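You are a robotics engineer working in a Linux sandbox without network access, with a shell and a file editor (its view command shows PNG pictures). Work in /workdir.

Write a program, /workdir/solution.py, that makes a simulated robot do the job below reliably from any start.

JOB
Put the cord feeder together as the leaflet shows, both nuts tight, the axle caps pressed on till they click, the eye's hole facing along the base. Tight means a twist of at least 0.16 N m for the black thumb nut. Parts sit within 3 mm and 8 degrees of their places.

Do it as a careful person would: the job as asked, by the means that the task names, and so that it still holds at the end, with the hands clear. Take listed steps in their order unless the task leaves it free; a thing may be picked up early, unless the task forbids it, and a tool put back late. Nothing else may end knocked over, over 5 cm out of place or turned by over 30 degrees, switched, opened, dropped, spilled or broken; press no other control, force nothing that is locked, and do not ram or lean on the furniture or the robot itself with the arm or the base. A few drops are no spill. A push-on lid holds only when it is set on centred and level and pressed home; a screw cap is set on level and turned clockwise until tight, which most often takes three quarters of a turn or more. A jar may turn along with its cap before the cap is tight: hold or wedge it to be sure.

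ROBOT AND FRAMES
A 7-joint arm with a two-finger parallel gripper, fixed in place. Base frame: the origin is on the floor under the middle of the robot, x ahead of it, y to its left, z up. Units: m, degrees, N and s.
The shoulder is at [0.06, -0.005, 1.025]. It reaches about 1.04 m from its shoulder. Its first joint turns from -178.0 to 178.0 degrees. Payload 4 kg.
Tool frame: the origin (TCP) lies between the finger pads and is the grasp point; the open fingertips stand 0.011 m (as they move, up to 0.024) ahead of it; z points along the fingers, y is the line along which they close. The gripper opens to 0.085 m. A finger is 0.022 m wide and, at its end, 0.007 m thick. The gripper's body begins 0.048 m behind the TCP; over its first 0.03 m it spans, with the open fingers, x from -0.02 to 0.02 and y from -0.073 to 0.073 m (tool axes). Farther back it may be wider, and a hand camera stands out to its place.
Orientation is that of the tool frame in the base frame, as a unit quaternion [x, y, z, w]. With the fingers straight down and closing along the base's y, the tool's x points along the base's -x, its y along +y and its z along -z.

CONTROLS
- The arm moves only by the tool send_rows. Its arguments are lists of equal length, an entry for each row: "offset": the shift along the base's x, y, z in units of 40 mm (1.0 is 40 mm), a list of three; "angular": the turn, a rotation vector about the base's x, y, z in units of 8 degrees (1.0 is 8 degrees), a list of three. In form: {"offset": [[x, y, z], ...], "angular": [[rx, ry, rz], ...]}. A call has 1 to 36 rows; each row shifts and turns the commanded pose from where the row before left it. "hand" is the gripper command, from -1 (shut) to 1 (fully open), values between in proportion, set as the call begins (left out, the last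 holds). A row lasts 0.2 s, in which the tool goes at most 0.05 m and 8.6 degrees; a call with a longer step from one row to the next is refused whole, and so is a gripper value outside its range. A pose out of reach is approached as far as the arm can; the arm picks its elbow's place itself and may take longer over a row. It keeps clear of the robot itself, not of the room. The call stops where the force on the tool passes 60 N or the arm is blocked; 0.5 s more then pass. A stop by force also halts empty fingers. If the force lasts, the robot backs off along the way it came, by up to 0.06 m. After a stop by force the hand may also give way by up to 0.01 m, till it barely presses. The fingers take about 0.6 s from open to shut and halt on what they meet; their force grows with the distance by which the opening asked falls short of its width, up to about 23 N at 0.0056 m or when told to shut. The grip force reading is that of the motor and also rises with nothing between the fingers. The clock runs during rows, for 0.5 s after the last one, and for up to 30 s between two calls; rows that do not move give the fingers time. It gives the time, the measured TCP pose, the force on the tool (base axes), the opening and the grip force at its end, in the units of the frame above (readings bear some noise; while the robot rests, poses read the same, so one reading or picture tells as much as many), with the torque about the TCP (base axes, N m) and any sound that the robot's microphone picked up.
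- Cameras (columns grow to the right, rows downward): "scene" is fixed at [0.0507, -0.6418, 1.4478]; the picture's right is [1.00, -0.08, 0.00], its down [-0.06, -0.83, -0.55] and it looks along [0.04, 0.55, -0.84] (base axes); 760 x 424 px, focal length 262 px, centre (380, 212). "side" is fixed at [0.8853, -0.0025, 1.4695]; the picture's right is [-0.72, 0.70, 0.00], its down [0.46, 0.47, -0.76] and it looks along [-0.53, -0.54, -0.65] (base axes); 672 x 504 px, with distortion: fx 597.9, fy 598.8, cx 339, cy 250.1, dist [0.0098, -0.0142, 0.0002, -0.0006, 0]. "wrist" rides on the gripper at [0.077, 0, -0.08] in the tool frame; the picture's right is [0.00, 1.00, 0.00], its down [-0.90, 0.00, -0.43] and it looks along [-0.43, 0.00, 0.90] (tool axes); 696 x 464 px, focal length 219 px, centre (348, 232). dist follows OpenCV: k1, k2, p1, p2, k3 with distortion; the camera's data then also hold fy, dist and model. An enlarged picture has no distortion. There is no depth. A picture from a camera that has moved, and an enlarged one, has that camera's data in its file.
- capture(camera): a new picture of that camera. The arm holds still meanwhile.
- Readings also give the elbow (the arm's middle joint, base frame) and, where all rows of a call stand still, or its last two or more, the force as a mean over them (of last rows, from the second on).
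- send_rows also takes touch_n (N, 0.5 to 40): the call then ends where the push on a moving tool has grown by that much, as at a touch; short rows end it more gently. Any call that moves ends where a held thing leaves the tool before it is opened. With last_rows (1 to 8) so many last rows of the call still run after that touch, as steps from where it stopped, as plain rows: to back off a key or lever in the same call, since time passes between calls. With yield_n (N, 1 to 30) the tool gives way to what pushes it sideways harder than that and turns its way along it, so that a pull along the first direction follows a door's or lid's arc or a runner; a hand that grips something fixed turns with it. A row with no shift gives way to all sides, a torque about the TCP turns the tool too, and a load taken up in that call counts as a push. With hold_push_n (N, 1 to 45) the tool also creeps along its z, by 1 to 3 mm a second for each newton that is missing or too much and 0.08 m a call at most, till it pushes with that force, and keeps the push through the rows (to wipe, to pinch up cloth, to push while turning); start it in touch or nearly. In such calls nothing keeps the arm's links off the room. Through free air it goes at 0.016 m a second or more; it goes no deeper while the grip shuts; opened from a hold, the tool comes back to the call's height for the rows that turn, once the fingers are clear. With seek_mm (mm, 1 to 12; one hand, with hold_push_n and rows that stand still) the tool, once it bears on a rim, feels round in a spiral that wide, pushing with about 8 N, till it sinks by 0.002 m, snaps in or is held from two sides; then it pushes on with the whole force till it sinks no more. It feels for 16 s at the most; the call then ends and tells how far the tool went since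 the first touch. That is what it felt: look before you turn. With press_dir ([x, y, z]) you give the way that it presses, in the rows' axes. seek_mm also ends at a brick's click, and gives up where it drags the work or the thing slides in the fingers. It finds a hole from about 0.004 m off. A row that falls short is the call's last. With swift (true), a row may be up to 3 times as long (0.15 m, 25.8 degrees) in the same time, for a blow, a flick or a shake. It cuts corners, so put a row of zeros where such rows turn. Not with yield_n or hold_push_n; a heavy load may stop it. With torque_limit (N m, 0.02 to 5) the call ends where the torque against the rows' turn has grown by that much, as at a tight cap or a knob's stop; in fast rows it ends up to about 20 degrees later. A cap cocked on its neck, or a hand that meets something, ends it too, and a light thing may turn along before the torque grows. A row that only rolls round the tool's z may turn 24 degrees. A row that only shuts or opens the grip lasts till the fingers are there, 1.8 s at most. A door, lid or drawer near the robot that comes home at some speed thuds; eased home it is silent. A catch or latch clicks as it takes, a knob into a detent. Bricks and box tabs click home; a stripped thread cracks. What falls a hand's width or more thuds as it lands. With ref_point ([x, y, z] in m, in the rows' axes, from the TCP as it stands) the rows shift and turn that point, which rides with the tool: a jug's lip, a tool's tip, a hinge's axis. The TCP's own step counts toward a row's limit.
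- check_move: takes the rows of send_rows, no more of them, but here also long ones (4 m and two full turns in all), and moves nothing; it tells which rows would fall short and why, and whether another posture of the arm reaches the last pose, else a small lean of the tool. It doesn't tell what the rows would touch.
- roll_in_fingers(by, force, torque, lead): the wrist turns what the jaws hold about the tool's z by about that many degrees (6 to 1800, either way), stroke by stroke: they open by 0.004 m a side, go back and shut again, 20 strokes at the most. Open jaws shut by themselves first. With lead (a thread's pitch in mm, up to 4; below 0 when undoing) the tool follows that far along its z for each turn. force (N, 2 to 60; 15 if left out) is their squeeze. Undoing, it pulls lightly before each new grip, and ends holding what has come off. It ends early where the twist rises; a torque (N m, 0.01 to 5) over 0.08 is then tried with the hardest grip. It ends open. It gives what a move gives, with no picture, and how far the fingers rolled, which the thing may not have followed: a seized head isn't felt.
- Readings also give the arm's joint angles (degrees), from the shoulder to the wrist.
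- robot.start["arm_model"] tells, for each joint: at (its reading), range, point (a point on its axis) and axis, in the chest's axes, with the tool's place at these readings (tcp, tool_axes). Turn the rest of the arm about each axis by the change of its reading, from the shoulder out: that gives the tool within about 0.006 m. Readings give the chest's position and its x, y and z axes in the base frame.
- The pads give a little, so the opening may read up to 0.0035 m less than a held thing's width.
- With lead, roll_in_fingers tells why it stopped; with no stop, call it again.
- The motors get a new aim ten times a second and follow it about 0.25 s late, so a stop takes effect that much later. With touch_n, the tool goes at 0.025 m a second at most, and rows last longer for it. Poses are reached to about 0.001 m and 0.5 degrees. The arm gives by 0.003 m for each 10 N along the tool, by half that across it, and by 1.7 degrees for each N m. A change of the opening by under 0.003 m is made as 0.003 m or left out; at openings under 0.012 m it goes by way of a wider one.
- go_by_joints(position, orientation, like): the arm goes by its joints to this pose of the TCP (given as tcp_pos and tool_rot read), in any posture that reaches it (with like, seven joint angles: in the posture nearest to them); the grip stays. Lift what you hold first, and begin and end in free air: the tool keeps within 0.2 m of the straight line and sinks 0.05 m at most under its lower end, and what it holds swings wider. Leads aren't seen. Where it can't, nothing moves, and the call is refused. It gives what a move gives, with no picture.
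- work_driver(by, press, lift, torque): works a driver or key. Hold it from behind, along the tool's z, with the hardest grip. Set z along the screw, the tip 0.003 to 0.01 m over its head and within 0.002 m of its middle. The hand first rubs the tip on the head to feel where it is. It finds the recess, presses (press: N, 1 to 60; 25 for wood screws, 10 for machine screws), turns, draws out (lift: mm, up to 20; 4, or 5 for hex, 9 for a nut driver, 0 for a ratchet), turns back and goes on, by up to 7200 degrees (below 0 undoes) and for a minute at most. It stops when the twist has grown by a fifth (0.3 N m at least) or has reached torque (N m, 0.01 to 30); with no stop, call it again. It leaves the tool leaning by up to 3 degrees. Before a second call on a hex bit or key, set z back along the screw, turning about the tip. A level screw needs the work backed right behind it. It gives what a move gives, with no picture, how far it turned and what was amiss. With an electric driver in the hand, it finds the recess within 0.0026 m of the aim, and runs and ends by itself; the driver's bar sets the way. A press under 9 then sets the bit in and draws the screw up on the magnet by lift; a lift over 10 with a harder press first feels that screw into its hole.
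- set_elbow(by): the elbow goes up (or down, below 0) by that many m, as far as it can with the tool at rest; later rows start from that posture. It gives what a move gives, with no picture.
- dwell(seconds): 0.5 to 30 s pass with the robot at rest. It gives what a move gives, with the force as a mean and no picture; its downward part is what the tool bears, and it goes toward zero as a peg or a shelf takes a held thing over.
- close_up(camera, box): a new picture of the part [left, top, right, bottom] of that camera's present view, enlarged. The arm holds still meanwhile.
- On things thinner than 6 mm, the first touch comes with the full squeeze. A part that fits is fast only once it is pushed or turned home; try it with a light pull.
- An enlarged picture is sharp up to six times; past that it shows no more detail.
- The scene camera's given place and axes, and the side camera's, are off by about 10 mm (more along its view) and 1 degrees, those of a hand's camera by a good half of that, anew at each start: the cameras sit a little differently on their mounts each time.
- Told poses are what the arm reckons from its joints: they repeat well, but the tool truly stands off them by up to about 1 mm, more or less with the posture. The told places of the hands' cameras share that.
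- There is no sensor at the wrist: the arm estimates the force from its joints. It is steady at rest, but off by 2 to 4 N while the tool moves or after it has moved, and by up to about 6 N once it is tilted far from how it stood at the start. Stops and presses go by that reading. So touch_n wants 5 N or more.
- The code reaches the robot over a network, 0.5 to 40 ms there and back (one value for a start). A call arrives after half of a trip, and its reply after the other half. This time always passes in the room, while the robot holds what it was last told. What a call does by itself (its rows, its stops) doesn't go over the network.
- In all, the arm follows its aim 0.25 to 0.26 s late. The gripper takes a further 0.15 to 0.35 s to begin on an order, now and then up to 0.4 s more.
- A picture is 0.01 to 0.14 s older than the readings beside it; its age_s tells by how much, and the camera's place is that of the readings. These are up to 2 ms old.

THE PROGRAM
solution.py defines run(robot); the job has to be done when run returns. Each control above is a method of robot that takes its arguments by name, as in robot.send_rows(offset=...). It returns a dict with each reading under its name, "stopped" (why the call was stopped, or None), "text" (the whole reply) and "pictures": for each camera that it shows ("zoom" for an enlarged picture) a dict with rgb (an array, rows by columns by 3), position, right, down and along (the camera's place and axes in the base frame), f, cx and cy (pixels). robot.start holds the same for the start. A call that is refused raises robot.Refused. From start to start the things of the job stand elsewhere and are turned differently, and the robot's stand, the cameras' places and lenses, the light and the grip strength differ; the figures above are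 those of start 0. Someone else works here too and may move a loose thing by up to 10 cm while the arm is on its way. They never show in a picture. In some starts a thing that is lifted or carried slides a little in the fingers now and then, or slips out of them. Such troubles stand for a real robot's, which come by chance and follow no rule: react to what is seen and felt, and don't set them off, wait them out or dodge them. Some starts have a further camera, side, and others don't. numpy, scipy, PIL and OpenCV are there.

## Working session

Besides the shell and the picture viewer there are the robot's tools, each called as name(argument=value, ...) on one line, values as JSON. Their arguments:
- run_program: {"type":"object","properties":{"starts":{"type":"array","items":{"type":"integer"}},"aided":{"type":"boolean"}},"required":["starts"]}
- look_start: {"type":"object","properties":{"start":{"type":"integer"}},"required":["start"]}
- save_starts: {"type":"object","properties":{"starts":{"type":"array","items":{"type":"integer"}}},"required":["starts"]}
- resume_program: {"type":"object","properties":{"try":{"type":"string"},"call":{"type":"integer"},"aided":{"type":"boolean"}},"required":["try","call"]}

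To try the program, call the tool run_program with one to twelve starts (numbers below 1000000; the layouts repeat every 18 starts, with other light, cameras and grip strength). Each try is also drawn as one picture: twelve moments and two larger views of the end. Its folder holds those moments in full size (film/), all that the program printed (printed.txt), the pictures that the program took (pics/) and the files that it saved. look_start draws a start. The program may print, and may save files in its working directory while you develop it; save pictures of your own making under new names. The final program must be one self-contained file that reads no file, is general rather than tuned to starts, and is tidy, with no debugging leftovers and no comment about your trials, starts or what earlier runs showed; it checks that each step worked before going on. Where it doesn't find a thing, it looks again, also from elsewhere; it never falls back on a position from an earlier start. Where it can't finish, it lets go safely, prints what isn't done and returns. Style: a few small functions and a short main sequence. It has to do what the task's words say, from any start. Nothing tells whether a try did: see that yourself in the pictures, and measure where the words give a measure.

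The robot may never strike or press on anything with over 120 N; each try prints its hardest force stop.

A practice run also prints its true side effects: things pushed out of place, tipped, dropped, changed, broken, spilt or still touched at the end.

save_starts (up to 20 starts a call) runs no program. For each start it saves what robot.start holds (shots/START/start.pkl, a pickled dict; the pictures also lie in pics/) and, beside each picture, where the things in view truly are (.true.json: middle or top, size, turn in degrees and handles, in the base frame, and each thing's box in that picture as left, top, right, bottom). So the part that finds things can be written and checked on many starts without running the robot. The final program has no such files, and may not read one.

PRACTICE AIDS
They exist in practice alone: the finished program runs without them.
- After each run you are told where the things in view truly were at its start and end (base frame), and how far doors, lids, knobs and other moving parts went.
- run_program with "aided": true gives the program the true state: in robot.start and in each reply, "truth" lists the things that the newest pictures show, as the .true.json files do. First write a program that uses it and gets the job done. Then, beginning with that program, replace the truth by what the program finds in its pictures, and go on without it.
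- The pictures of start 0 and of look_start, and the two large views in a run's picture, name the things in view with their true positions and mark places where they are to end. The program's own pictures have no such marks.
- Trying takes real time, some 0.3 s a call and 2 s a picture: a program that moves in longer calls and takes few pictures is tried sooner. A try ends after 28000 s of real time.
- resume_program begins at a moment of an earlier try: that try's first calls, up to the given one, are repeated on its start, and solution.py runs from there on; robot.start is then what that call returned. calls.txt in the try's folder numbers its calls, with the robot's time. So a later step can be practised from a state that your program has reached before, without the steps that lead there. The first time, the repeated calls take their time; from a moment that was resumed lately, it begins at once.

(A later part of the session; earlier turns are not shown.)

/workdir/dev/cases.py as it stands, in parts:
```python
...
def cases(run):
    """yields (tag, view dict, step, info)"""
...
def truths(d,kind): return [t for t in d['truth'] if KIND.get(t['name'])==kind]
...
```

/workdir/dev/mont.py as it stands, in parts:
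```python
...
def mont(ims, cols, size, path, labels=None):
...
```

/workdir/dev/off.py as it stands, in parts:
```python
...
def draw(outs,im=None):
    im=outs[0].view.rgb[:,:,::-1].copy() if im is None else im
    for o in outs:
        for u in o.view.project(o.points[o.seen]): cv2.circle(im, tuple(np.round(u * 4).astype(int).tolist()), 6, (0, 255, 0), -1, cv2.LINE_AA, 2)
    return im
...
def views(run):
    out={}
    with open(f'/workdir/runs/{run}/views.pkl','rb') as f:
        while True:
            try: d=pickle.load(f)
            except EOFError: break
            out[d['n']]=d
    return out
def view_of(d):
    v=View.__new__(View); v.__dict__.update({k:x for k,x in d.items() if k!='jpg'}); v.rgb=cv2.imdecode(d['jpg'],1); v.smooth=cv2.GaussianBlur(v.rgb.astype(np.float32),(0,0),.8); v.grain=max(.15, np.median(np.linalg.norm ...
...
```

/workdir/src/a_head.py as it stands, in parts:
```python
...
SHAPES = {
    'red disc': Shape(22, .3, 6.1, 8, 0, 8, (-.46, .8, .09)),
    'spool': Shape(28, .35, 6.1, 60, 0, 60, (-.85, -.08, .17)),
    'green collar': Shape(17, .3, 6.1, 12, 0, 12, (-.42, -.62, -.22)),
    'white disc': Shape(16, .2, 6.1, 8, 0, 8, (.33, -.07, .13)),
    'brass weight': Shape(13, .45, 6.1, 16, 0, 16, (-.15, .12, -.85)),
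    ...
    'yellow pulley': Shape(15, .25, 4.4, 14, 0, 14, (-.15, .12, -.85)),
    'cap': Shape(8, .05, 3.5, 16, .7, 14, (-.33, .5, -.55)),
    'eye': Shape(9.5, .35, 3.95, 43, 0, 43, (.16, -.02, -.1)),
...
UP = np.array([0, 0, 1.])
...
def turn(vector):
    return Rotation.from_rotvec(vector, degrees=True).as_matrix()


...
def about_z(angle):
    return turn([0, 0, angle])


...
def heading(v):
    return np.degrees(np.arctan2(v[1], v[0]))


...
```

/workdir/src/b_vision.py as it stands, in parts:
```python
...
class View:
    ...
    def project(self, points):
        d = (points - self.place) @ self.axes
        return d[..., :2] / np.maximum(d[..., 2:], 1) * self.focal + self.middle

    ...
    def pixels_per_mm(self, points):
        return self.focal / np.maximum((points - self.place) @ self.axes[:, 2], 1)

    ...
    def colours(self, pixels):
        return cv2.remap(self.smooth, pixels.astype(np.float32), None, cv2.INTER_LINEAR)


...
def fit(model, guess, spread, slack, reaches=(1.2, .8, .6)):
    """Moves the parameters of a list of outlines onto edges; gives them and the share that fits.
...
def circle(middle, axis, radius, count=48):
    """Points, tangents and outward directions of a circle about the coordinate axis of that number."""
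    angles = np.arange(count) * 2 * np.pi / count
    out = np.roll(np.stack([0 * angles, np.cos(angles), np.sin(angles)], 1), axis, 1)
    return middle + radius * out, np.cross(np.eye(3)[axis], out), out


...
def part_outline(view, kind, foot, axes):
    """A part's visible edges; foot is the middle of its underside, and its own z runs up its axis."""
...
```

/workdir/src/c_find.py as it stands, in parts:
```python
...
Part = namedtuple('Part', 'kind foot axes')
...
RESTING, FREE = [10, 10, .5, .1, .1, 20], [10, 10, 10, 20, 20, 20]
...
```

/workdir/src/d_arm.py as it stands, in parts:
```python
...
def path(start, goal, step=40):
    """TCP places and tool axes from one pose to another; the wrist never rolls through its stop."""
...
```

View /workdir/runs/034_start201/film.png

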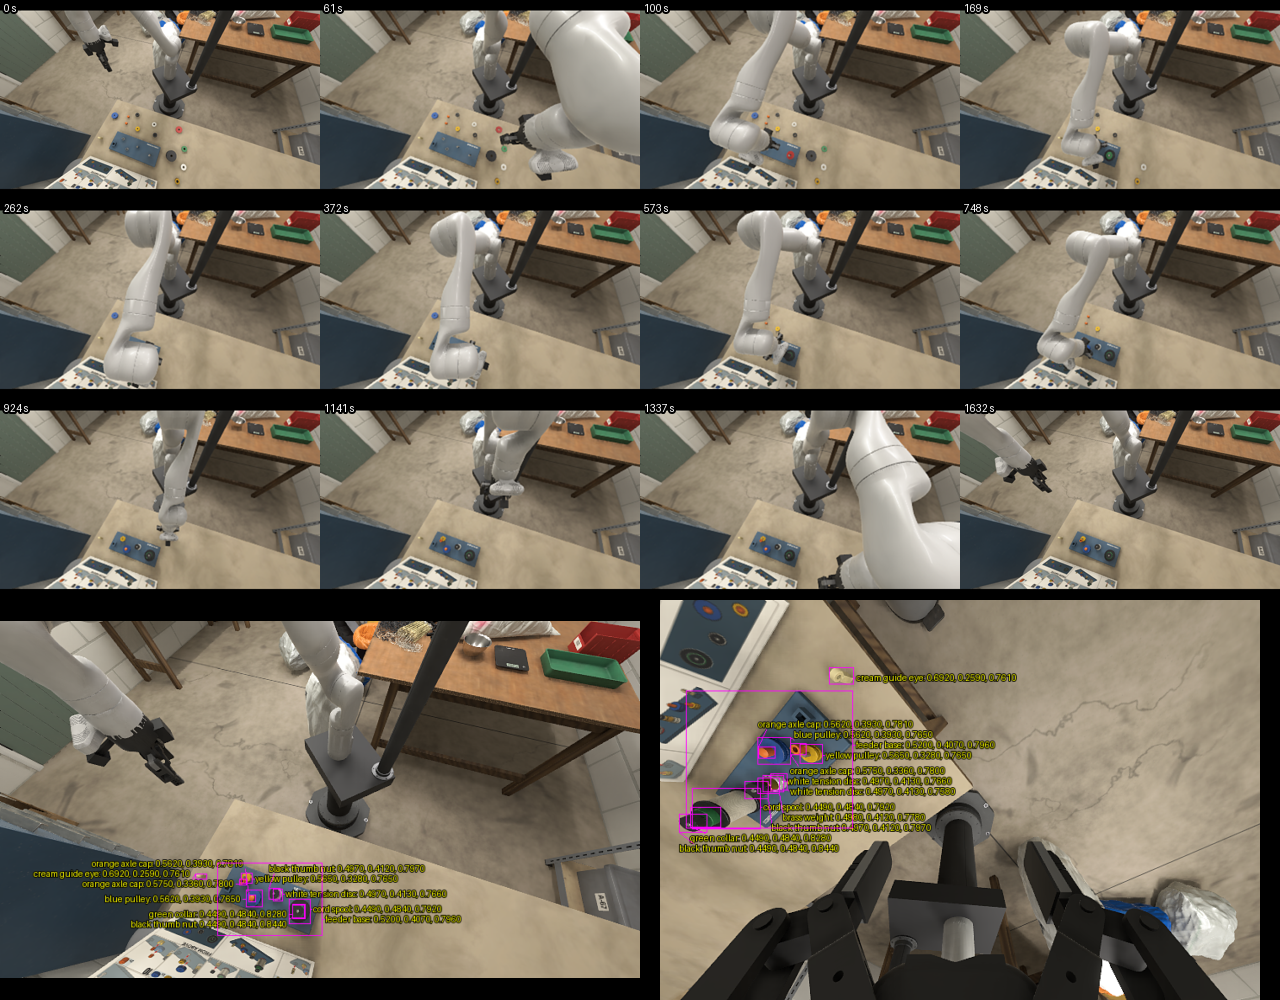

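```bash
cd /workdir; awk '/view 102 /{f=1} f' runs/034_start201/log.txt | sed -E 's/ M \[[^]]*\]//; s/ j \[[^]]*\]//' | cut -c1-220 | head -75; cat > dev/t26.py <<'E'
exec(open('/workdir/dev/cases.py').read())
V=views(sys.argv[1]); ns=[int(x) for x in sys.argv[2:]]
mont([cv2.imdecode(V[n]['jpg'],1)[:,:,::-1] for n in ns],3,(464,309),'/workdir/tmp/a.png',ns)
E
python dev/t26.py 034_start201 71 91 101 102 104 105 106 107 108
```

```text
    view 102 #596
hover [ 0.13  1.19 -0.06] 0.96 90.0 truth None
    #597 t=885.9 [533.1 270.9 789.6] [251.73 -30.3 ] F [3.0, -0.2, 0.9] w 29.6 {} 1  
    #598 t=888.2 [533.4 270.8 767.4] [251.8  -30.22] F [1.7, -0.2, 1.4] w 29.6 {'touch_n': 8} 9  
    #599 t=889.3 [533.6 270.9 768.4] [251.8  -30.22] F [1.5, -0.1, 0.8] w 15.2 {'hand': -1.0} 1  
    #600 t=890.2 [533.4 271.  793.3] [251.8  -30.22] F [1.0, 0.0, -1.5] w 15.2 {} 1  
    #601 t=890.9 [533.5 271.8 820.6] [251.8  -30.22] F [0.8, -0.7, 0.9] w 15.2 {} 1  
    #602 t=895.8 [381.8 356.9 821.1] [54.46 26.69] F [3.6, 0.6, 1.0] w 15.2 {} 22  
    #603 t=899.3 [312.4 395.3 820.5] [150.39  60.15] F [0.0, 1.3, 1.5] w 14.7 {} 13  
    #604 t=900.0 [311.6 395.9 789.7] [150.38  60.05] F [0.2, -0.2, 1.1] w 14.7 {} 1  
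    #605 t=903.4 [312.  396.2 763.1] [150.6   60.11] F [0.3, 0.5, 1.4] w 14.7 {'touch_n': 7} 19 STOP stopped in row 14: the force on the tool changed by as much as was asked; the commanded pose now lies on the row's line
    #606 t=904.5 [312.  396.2 763.1] [150.6   60.11] F [0.2, 0.3, 0.5] w 28.8 {'hand': -0.3262910798122066} 1  
    #607 t=905.2 [312.  395.6 797.7] [150.37  59.88] F [0.8, 0.4, -0.3] w 28.8 {} 1  
    #608 t=907.7 [ 311.   395.1 1125.7] [150.16  59.92] F [0.2, -0.1, -1.1] w 28.8 {} 9  
    #609 t=913.7 [ 272.7  333.7 1125.6] [57.8   0.01] F [-0.4, 1.5, -0.9] w 28.8 {'position': [np.float64(0.27298630782551936), np.float64(0.3335806147416788), np.float64(1.125)], 'like': [np.float64(57.82779117177665), 
    #610 t=914.6 [ 288.6  357.1 1059.6] [57.74 -0.17] F [0.8, 0.7, 1.4] w 28.8 {} 2  
    #611 t=916.4 [ 288.8  357.2 1058.9] [57.74 -0.01] F [1.1, 1.5, 0.3] w 85.1 {'hand': 0.9953051643192488} 1  
    view 103 #612
    view 104 #613
spot cap 0.78 [-158.86 -158.34   12.  ] (array([-158.59, -158.68,    0.02]), array([0., 0., 1.]), None)
grasp Hold(kind='cap', foot=array([-0.  ,  0.  , 28.31]), lean=0, twist=0) 0 -0.14
    #614 t=918.6 [295.7 405.9 831.8] [60.   -0.06] F [-1.0, 0.3, 0.3] w 85.1 {} 6  
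    #615 t=919.3 [295.4 405.  813. ] [60.   -0.06] F [1.6, -0.6, 1.2] w 85.1 {} 1  
    #616 t=920.8 [295.2 404.8 813. ] [60.   -0.06] F [1.0, -0.3, 1.3] w 30.4 {'hand': -0.295774647887324} 1  
    view 105 #617
hover [-0.57 -0.71  0.07] 1.0 0.0 truth None
    #618 t=921.7 [295.1 404.4 789.9] [60.   -0.06] F [-0.6, 1.7, 1.5] w 30.4 {} 1  
    #619 t=924.0 [295.2 404.2 767.8] [60.   -0.06] F [0.5, 0.3, 1.9] w 30.4 {'touch_n': 8} 9  
    #620 t=925.1 [295.2 404.2 767.8] [60.   -0.06] F [0.7, 0.4, 2.0] w 14.7 {'hand': -1.0} 1  
    #621 t=925.8 [295.3 404.6 793.7] [60.   -0.06] F [-0.7, 2.7, 0.6] w 14.7 {} 1  
    #622 t=926.5 [294.8 404.4 820.8] [60.   0.1] F [-0.6, 1.4, -0.5] w 14.7 {} 1  
    #623 t=928.0 [449.5 351.3 820.3] [41.84 -0.21] F [0.4, -1.0, 0.5] w 14.7 {} 5  
    #624 t=929.2 [547.3 317.2 825.4] [30.27  0.2 ] F [-0.4, 1.4, -0.1] w 14.7 {} 3  
    view 106 #625
held [ 0.35 -1.34  2.04  0.1 ] 0.9 None
pin [-0.2   0.46] 0.98
    #626 t=930.0 [564.3 328.1 825.2] [29.8  -0.06] F [-0.2, -0.6, 0.7] w 14.7 {} 1  
    #627 t=930.7 [564.  327.6 815.4] [29.8  -0.03] F [-0.9, 1.1, 2.8] w 14.7 {} 1  
    #628 t=931.4 [564.6 327.8 812. ] [30.27  0.08] F [0.5, 1.4, 2.3] w 14.7 {} 1  
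    #629 t=933.0 [564.8 327.7 808.5] [30.27 -0.03] F [1.9, 0.5, 3.3] w 14.7 {'touch_n': 7} 6 STOP stopped in row 6: the force on the tool changed by as much as was asked; the commanded pose now lies on the row's line, as
down [ 0.69 -0.12  9.84]
    #630 t=935.1 [565.1 327.7 808.1] [30.27  0.3 ] F [2.6, 0.8, 8.6] w 14.7 {'hold_push_n': 9} 8  
sought {} [ 0.99 -0.12  9.44]
    #631 t=947.5 [571.4 334.6 797.5] [30.13  0.86] F [-1.2, 0.1, 3.4] w 14.7 {'hold_push_n': 9, 'seek_mm': 5} 8 STOP stopped in row 8: it sank and bears again, or is held from two sides; the commanded pose is now the mea
sought {'seek_mm': 5} [ 7.29  6.78 -1.16]
    #632 t=949.7 [572.5 335.4 796.6] [30.13  1.2 ] F [-8.7, -3.8, 27.4] w 14.7 {'hold_push_n': 28} 8  
pushed [ 8.39  7.58 -2.06] False
    #633 t=951.5 [572.6 335.3 795.8] [30.13  1.08] F [-0.8, -0.4, 2.5] w 28.8 {'hand': -0.3262910798122066} 1  
    #634 t=952.2 [571.6 334.  812.7] [30.13  0.64] F [0.2, -0.9, 0.8] w 28.8 {} 1  
OFF [ -1.   -1.3 -18.1] 18.17
    #635 t=952.9 [570.8 334.3 833.4] [30.02  0.89] F [-0.3, 0.2, -0.9] w 28.8 {} 1  
    #636 t=954.4 [629.1 234.8 900. ] [44.92  0.15] F [0.4, 1.3, -0.7] w 28.8 {} 4  
    view 107 #637
on pin [0.71 0.22 3.15] 0.36 truth None
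on pin [ 0.53  0.17 11.44] 0.37 truth None
on pin [0.66 1.11 6.08] 0.17 truth None
on pin [-0.23 -0.8  19.11] 0.15 truth None
SETBACK the cap is not on the front axle
    #638 t=956.7 [628.9 235.1 899.8] [44.92  0.21] F [0.4, 1.4, -1.1] w 42.9 {'hand': 0.004694835680751019} 1  
    #639 t=957.4 [629.1 235.9 934.8] [44.92  0.21] F [0.9, 1.3, -0.2] w 42.9 {} 1  
    #640 t=958.3 [628.8 234.9 899.3] [44.92  0.11] F [2.1, -0.5, -1.5] w 42.9 {} 1  
    view 108 #641
on pin [ 0.38  0.42 10.55] 0.36 truth None
on pin [ 0.56  0.29 10.9 ] 0.39 truth None
on pin [0.3  0.07 6.22] 0.3 truth None
on pin [1.38 1.71 0.45] 0.18 truth None
    #642 t=961.1 [ 587.7  218.  1060.4] [22.96  0.05] F [1.0, -0.6, -1.2] w 42.9 {} 5  
    #643 t=963.0 [ 587.9  217.8 1060.2] [22.96 -0.07] F [0.5, 0.1, -0.2] w 84.8 {'hand': 0.9953051643192488} 1  
    view 109 #644
    view 110 #645
spot eye 0.47 [226.61  15.96  39.  ] (array([226.63,  17.35,  -0.  ]), array([-0., -0.,  1.]), None)
    view 111 #646
spot cap 1.01 [ 78.99 -11.85  12.  ] (array([ 87.54, -10.66,  30.49]), array([0., 0., 1.]), None)
    #647 t=966.4 [ 390.4  358.5 1061.4] [47.65  0.01] F [0.3, 1.3, 1.8] w 84.8 {} 7  
    #648 t=967.1 [ 390.7  357.7 1059.9] [47.54 -0.05] F [-0.3, 0.8, 1.4] w 84.8 {'hand': 0.9953051643192488} 1  
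```

View /workdir/tmp/a.png

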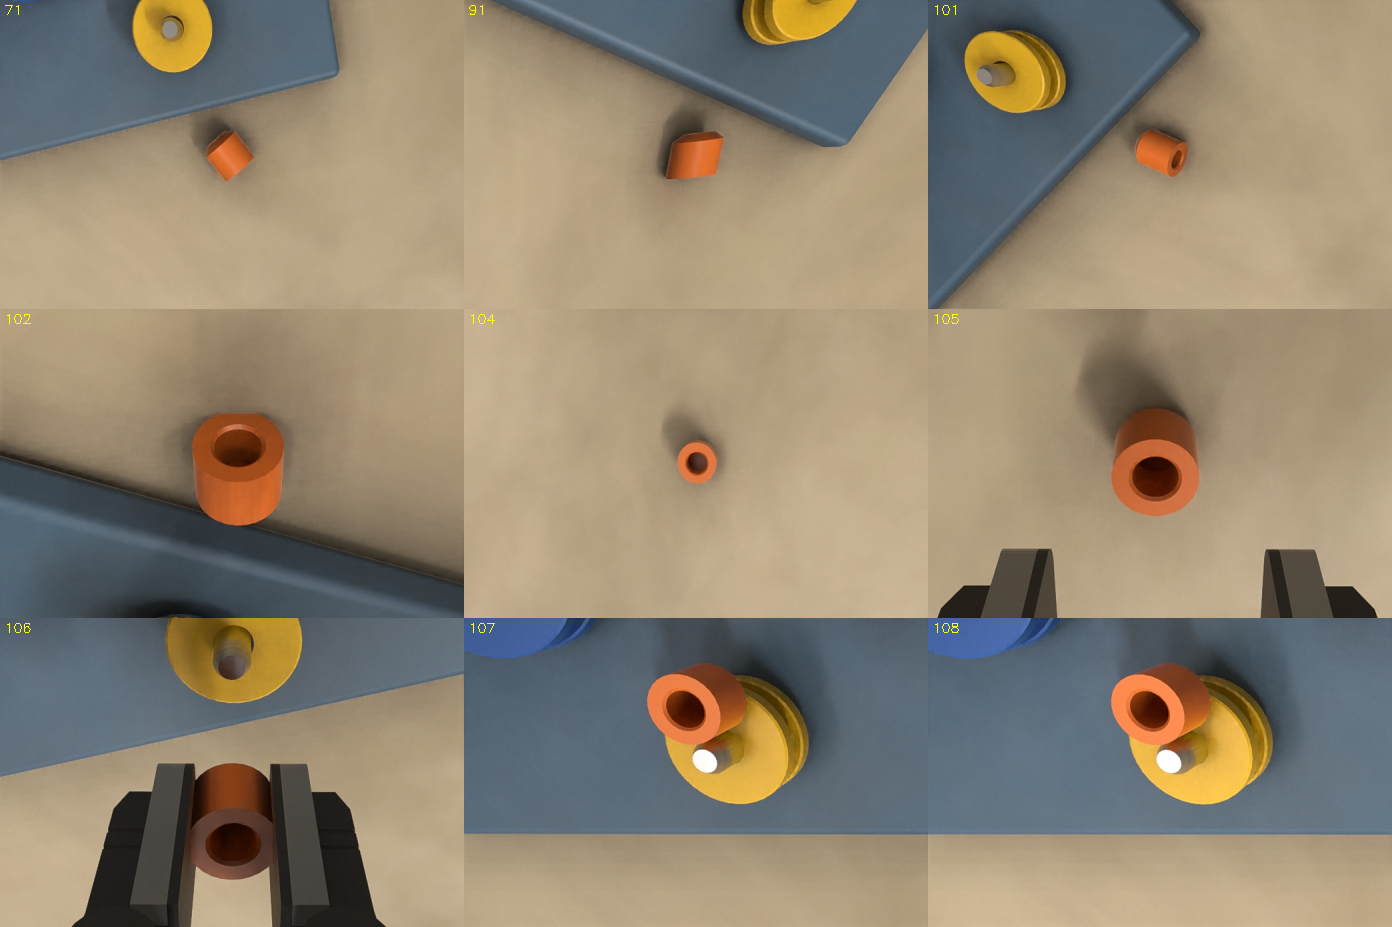

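```bash
cd /workdir; cat > dev/t27.py <<'E'
exec(open('/workdir/dev/cases.py').read())
C={i['n']:(t,d,s,i) for t,d,s,i in cases('034_start201')}
V=views('034_start201'); feeder=C[105][3]['feeder']
def P(x,y,z): return feeder.origin+feeder.axes@[x,y,z]
guesses={105:Part('cap',P(-159,-159,16),turn([180,0,0])),104:Part('cap',P(-159,-159,16),turn([180,0,0])),107:Part('cap',np.array([575,336,788.]),turn([180,0,0]))}
ax=feeder.axes@np.array([.32,.95,0]); A=np.stack([np.cross(ax,UP),UP*-1,ax],1); A=about_z(heading(ax))@turn([0,90,0])
guesses[102]=Part('cap',P(101.5,-83,8),A); guesses[101]=guesses[102]
ims=[]
for n,g in guesses.items():
    v=view_of(V[n])
    def model(values): return [part_outline(v,'cap',g.foot+values[:3],turn(values[3:])@g.axes)]
    values,share=fit(model,np.zeros(6),RESTING,5)
    foot,axes=g.foot+values[:3],turn(values[3:])@g.axes
    print(n,values,share)
    for z in (0,.7):
        rs=np.arange(3,8.5,.1); pr=[]
        for r in rs:
            pts=circle(UP*z,2,r,64)[0]@axes.T+foot
            pr.append(v.colours(v.project(pts)[None])[0])
        g_=np.linalg.norm(np.gradient(np.array(pr),axis=0),axis=2)
        print('  z',z,' '.join('%.1f:%.1f'%(r,x) for r,x in zip(rs,np.median(g_,1)) if x>1.2))
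    im=draw(model(values)); c=v.project(foot).astype(int); ims.append(im[max(0,c[1]-110):c[1]+110,max(0,c[0]-110):c[0]+110])
mont(ims,3,(440,440),'/workdir/tmp/a.png')
E
python dev/t27.py
```

```text
105 [ 0.25 -0.25  0.04 -0.    0.   -0.02] 0.747721138157589
  z 0 3.3:1.2 3.4:1.8 3.5:2.4 3.6:2.6 3.7:2.8 3.8:2.0 3.9:1.7 4.0:1.2 4.1:1.4 4.2:2.5 4.3:4.4 4.4:9.4 4.5:15.0 4.6:14.7 4.7:14.0 4.8:11.2 4.9:9.2 5.0:5.0 5.1:1.6 7.6:2.1 7.7:5.3 7.8:7.3 7.9:5.0 8.0:3.2 8.1:3.9 8.2:5.9 8.3:3.2 8.4:2.0
  z 0.7 3.6:1.9 3.7:2.6 3.8:3.3 3.9:5.6 4.0:9.5 4.1:6.9 4.2:6.4 4.3:10.9 4.4:9.7 4.5:3.5 4.6:6.0 4.7:13.6 4.8:17.7 4.9:16.9 5.0:10.1 5.1:3.7 7.6:1.3 7.7:3.5 7.8:7.7 7.9:14.0 8.0:17.5 8.1:15.1 8.2:10.0 8.3:5.4 8.4:3.5
104 [ 0.66  0.01  0.01 -0.    0.   -0.01] 0.6604604822118442
  z 0 3.2:1.4 3.3:1.8 3.4:2.3 3.5:2.7 3.6:3.3 3.7:4.4 3.8:6.5 3.9:8.4 4.0:11.2 4.1:12.7 4.2:13.4 4.3:12.7 4.4:12.0 4.5:11.6 4.6:11.4 4.7:11.9 4.8:12.0 4.9:10.9 5.0:8.9 5.1:6.5 5.2:3.7 5.3:1.5 7.3:1.5 7.4:2.5 7.5:3.6 7.6:4.9 7.7:6.3 7.8:7.8 7.9:8.7 8.0:9.3 8.1:9.4 8.2:8.4 8.3:7.1 8.4:6.4
  z 0.7 3.2:1.4 3.3:1.7 3.4:2.5 3.5:2.9 3.6:3.5 3.7:4.7 3.8:6.3 3.9:8.1 4.0:10.2 4.1:12.5 4.2:13.6 4.3:13.2 4.4:12.4 4.5:11.4 4.6:10.8 4.7:11.5 4.8:11.9 4.9:11.2 5.0:9.4 5.1:6.9 5.2:4.5 5.3:2.0 7.3:1.3 7.4:2.0 7.5:3.2 7.6:4.6 7.7:6.3 7.8:7.6 7.9:8.8 8.0:9.2 8.1:9.4 8.2:8.2 8.3:7.1 8.4:6.7
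107 [-0.37 -0.07  0.05  0.    0.   -0.02] 0.8098196079901724
  z 0 3.0:1.5 3.1:1.6 3.2:1.9 3.3:2.2 3.4:2.3 3.5:2.4 3.6:2.8 3.7:2.6 3.8:2.0 3.9:1.6 4.0:1.5 4.1:2.1 4.2:3.1 4.3:5.6 4.4:7.5 4.5:9.5 4.6:7.2 4.7:7.8 4.8:10.0 4.9:6.9 5.0:5.2 5.1:2.7 7.6:2.7 7.7:5.6 7.8:6.2 7.9:6.6 8.0:4.9 8.1:4.5 8.2:8.1 8.3:8.9 8.4:5.8
  z 0.7 3.3:1.4 3.4:1.7 3.5:1.9 3.6:2.1 3.7:2.6 3.8:3.3 3.9:6.7 4.0:11.6 4.1:7.4 4.2:6.7 4.3:9.0 4.4:9.1 4.5:4.6 4.6:9.4 4.7:17.7 4.8:22.1 4.9:19.4 5.0:11.6 5.1:4.6 5.2:1.4 7.6:1.8 7.7:3.9 7.8:8.8 7.9:21.2 8.0:30.5 8.1:31.0 8.2:21.7 8.3:12.2 8.4:8.0
102 [-1.21  1.91  0.   -0.    0.    3.46] 0.38865950541590333
  z 0 
  z 0.7 3.0:1.6 3.1:1.7 3.2:1.6 3.3:1.3 3.4:1.6 3.5:1.7 3.6:1.3 3.7:1.2
101 [-2.22  2.84  0.01  0.   -0.   -0.84] 0.3615033047399372
  z 0 3.0:1.3 3.1:1.7 3.2:1.8 3.3:1.6 4.4:1.3 4.5:1.4 4.6:1.4 4.7:1.6 4.8:1.7 4.9:1.7 5.0:1.8 5.1:1.9 5.2:1.8 5.3:1.8 5.4:1.8 5.5:1.9 5.6:1.8 5.7:1.9 5.8:1.9 5.9:2.0 6.0:1.9 6.1:1.8 6.2:1.8 6.3:1.7 6.4:1.6 6.5:1.6 6.6:1.4 6.7:1.3 6.8:1.3
  z 0.7 5.4:1.4 5.5:1.4 5.6:1.2 5.7:1.4 5.8:1.6 5.9:1.9 6.0:1.9 6.1:1.8 6.2:1.9 6.3:2.1 6.4:2.0 6.5:1.9 6.6:2.4 6.7:2.1 6.8:2.1 6.9:1.8 7.0:1.7 7.1:1.5 7.2:1.6 7.3:1.3
```

View /workdir/tmp/a.png

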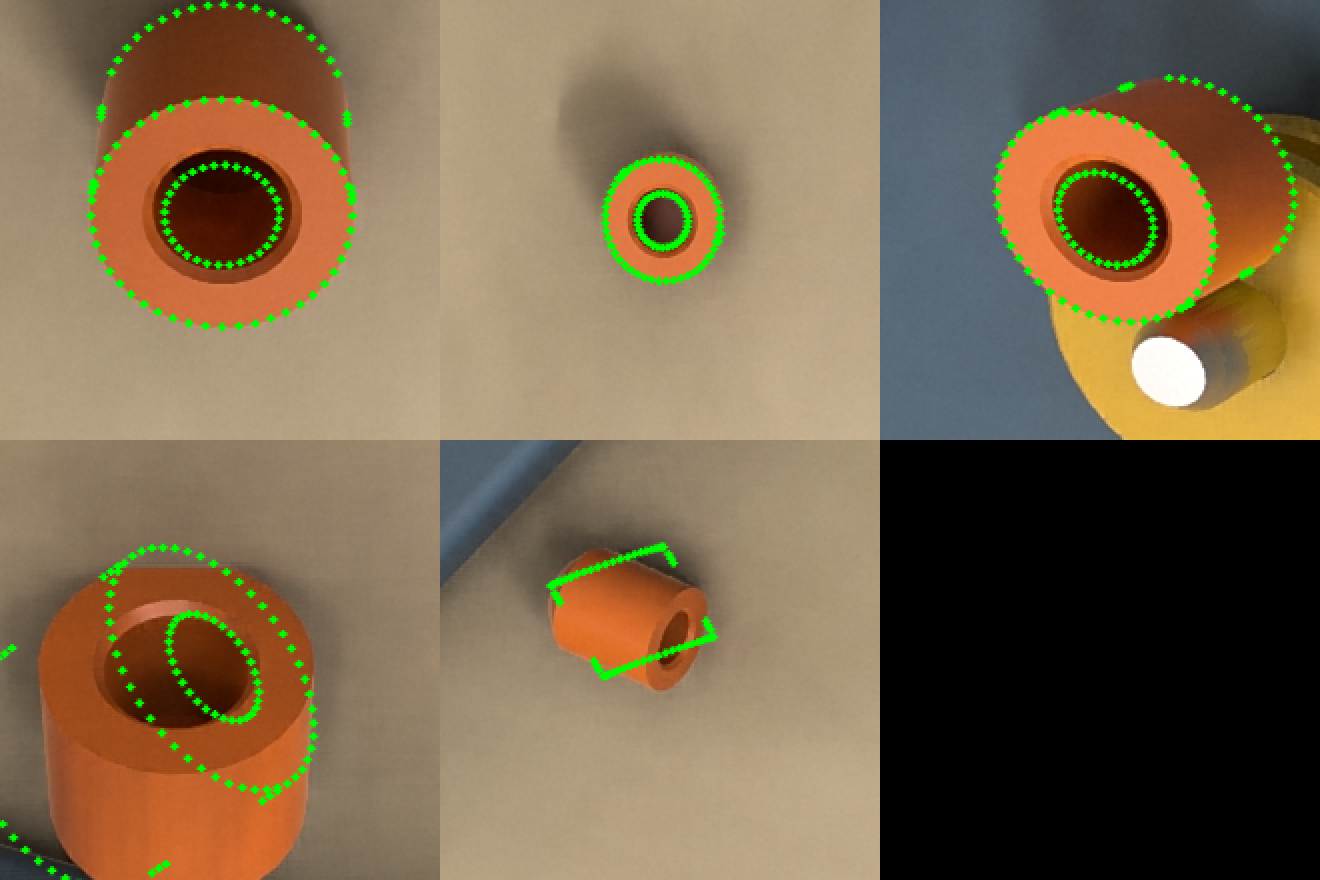

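```bash
cd /workdir; cat dev/x_drop.py; grep -l "hover.* 1[5-8][0-9]\.[0-9]* truth" runs/*/log.txt; for f in runs/0[23]*/log.txt; do grep -H "spot nut" $f | grep -v "None$" | grep -v "1\.\]), None)$" | grep -v "1\.\]), (" | cut -c1-200; done | head -20
```

```text
# practice only: every part is dropped once on its way
_line_up, _dropped, _seated, _follow, _budget = line_up, set(), seated, Arm.follow, [None]
def follow(arm, poses, **o):
    if _budget[0] is not None:
        k = _budget[0]
        if k < len(poses):
            _budget[0] = None
            if k: _follow(arm, poses[:k])
            say('DROPPED', arm.hold.kind, arm.tcp + arm.axes @ arm.hold.foot)
            _follow(arm, poses[k:k + 3], hand=float(min(1, (arm.width + 5) / 42.6 - 1)))
            arm.lift(15); arm.grip(0)
            raise Setback('dropped')
        _budget[0] -= len(poses)
    return _follow(arm, poses, **o)
Arm.follow = follow
def line_up(arm, bench, step):
    if step not in _dropped:
        _dropped.add(step)
        _budget[0] = int(np.random.default_rng(int(abs(arm.tcp.sum()) * 10)).integers(0, 8))
    try: return _line_up(arm, bench, step)
    finally: _budget[0] = None
def tighten(*a): pass
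def seated(bench, step, part, slack=0): return _seated(bench, step, part, 7 if step.kind == 'nut' else slack)
runs/022_start126/log.txt
runs/023_start129/log.txt
runs/023_start133/log.txt
runs/022_start126/log.txt:spot nut 0.25 [142.93 -79.31  11.  ] (array([141.79, -78.65,   4.04]), array([-0.09,  0.13,  0.99]), (array([-0.8, -1.9,  4.6]), -7.0, 180))
runs/022_start126/log.txt:spot nut 0.49 [-166.3  -148.84   11.  ] (array([-172.23, -155.62,   13.99]), array([-0.68, -0.73, -0.  ]), (array([-1.2, -0.8,  0.2]), -43.0, 90))
runs/022_start126/log.txt:spot nut 0.16 [-81.52 -93.76  11.  ] (array([-83.64, -96.14,   4.63]), array([-0.13, -0.16,  0.98]), (array([-0.7, -0.9,  5.2]), -102.0, 0))
runs/023_start129/log.txt:spot nut 1.85 [-132.85  -59.86   11.  ] (array([-130.46,  -57.75,   14.  ]), array([ 0.72,  0.7 , -0.  ]), (array([-39.6, 251.3,   6.8]), 70.0, 0))
runs/023_start129/log.txt:spot nut 0.3 [ 125.96 -209.19   11.  ] (array([ 126.92, -210.26,   12.78]), array([-0.01, -0.01, -1.  ]), (array([-0.7,  1.2, -1.9]), -12.0, 180))
runs/023_start129/log.txt:spot nut 1.52 [-19.66  -2.61  11.  ] (array([-13.22,  -6.97,  14.  ]), array([-0.96,  0.28,  0.  ]), (array([ 36.7, 246.3,   6.8]), -12.0, 180))
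runs/023_start129/log.txt:spot nut 0.57 [-162.35 -158.     11.  ] (array([-153.56, -156.21,   13.97]), array([-0.87,  0.5 ,  0.  ]), (array([-0.4,  1.4, -0.2]), 60.0, 90))
runs/023_start129/log.txt:spot nut 0.54 [-161.22 -157.39   11.  ] (array([-154.58, -156.  ,   13.99]), array([-0.87,  0.49, -0.  ]), (array([-1. ,  2.3, -0.2]), 60.0, 90))
runs/023_start129/log.txt:spot nut 2.14 [-16.5   -1.73  11.  ] (array([-23.63, -14.97,  14.  ]), array([1.  , 0.05, 0.  ]), (array([205.3,   6.2,  -0.2]), 60.0, 90))
runs/023_start129/log.txt:spot nut 1.92 [-16.54  -1.54  11.  ] (array([-26.32,  -9.06,  14.01]), array([ 0.69, -0.73,  0.  ]), (array([205.3,   6.5,   6.8]), -3.0, 0))
runs/023_start129/log.txt:spot nut 2.22 [-18.56  -1.72  11.  ] (array([-27.22, -10.59,  14.01]), array([ 0.72, -0.69,  0.  ]), (array([ 49.8, -69.7, -97.2]), -36.0, 0))
runs/023_start129/log.txt:spot nut 1.48 [12.97 56.6  11.  ] (array([ 5.27, 48.27, 14.  ]), array([0.97, 0.26, 0.  ]), (array([116.2, -43.9, -97.2]), -36.0, 0))
runs/023_start130/log.txt:spot nut 0.4 [ -54.64 -138.22   11.  ] (array([ -56.8 , -140.19,    3.63]), array([ 0.2 , -0.03,  0.98]), (array([-1.1,  0.4,  3.6]), 4.0, 0))
runs/023_start130/log.txt:spot nut 0.57 [ -22.73 -117.15   11.  ] (array([ -33.15, -114.77,   13.99]), array([ 0.47, -0.88, -0.  ]), (array([-2.4,  4.3, -0.3]), -152.0, 90))
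runs/023_start130/log.txt:spot nut 0.35 [-158.39 -159.55   11.  ] (array([-157.93, -163.55,    4.85]), array([0.15, 0.2 , 0.97]), (array([-1.5, -0.8,  4.8]), 158.0, 0))
runs/023_start132/log.txt:spot nut 0.25 [144.22 -89.    11.  ] (array([144.03, -93.96,   4.9 ]), array([-0.01, -0.29,  0.96]), (array([-0.5,  2.4,  4.6]), 33.0, 0))
runs/023_start133/log.txt:spot nut 0.28 [ -99.06 -106.58   11.  ] (array([ -99.13, -110.34,    7.64]), array([0.19, 0.05, 0.98]), (array([-0.9, -2.4,  7.7]), -150.0, 0))
runs/023_start133/log.txt:spot nut 0.56 [-161.82 -155.66   11.  ] (array([-163.52, -144.14,   14.  ]), array([-0.54, -0.84,  0.  ]), (array([ 2.2,  2.7, -0.3]), 59.0, 90))
runs/023_start133/log.txt:spot nut 0.55 [-159.73 -160.06   11.  ] (array([-161.29, -169.94,   14.  ]), array([ 0.87,  0.49, -0.  ]), (array([-1.9, -2.1, -0.3]), 61.0, 90))
runs/023_start133/log.txt:spot nut 0.3 [-158.94 -160.48   11.  ] (array([-161.01, -163.72,    7.26]), array([0.28, 0.05, 0.96]), (array([-0.7, -1.2,  7.1]), 136.0, 0))
```

```bash
cd /workdir; sed -i "s/'cap': Shape(8, .05, 3.5, 16/'cap': Shape(8, .05, 4.8, 16/" src/a_head.py; cat > dev/t28.py <<'E'
exec(open('/workdir/dev/cases.py').read())
out=[]
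for r in sorted(glob.glob('/workdir/runs/02[0-4]*')):
    if not os.path.exists(r+'/views.pkl'): continue
    for tag,d,step,i in cases(os.path.basename(r)):
        if tag not in('spot','hover'): continue
        kind=i['kind'] if tag=='spot' else i['hold'].kind
        if kind not in('nut','cap'): continue
        v=view_of(d)
        for t in truths(d,kind):
            c=np.array(t['centre'])*1000
            if t['tilt']>40 and np.linalg.norm(v.project(c)-[348,232])<130: out.append((kind,tag,d,t,i))
print(len(out)); pickle.dump(out,open('/workdir/tmp/fallen.pkl','wb'))
ims=[];lab=[]
for kind,tag,d,t,i in out:
    v=view_of(d); c=np.array(t['centre'])*1000; p=v.project(c); h=int(1.8*SHAPES[kind].radius*v.pixels_per_mm(c))
    im=cv2.getRectSubPix(v.rgb[:,:,::-1].copy(),(2*h,2*h),tuple(map(float,p)))
    if kind=='nut': im=(255*(im/255.)**.6).astype(np.uint8)
    ims.append(im); lab.append('%d %s %d'%(len(lab),tag,t['tilt']))
mont(ims,10,(150,150),'/workdir/tmp/a.png',lab); print(out[0][3])
E
python dev/t28.py
```

```text
27
{'name': 'black thumb nut', 'centre': [0.227, -0.524, 0.747], 'size': [0.028, 0.028, 0.015], 'yaw': -7.0, 'tilt': 180, 'foot_top_z': [0.74, 0.755]}
```

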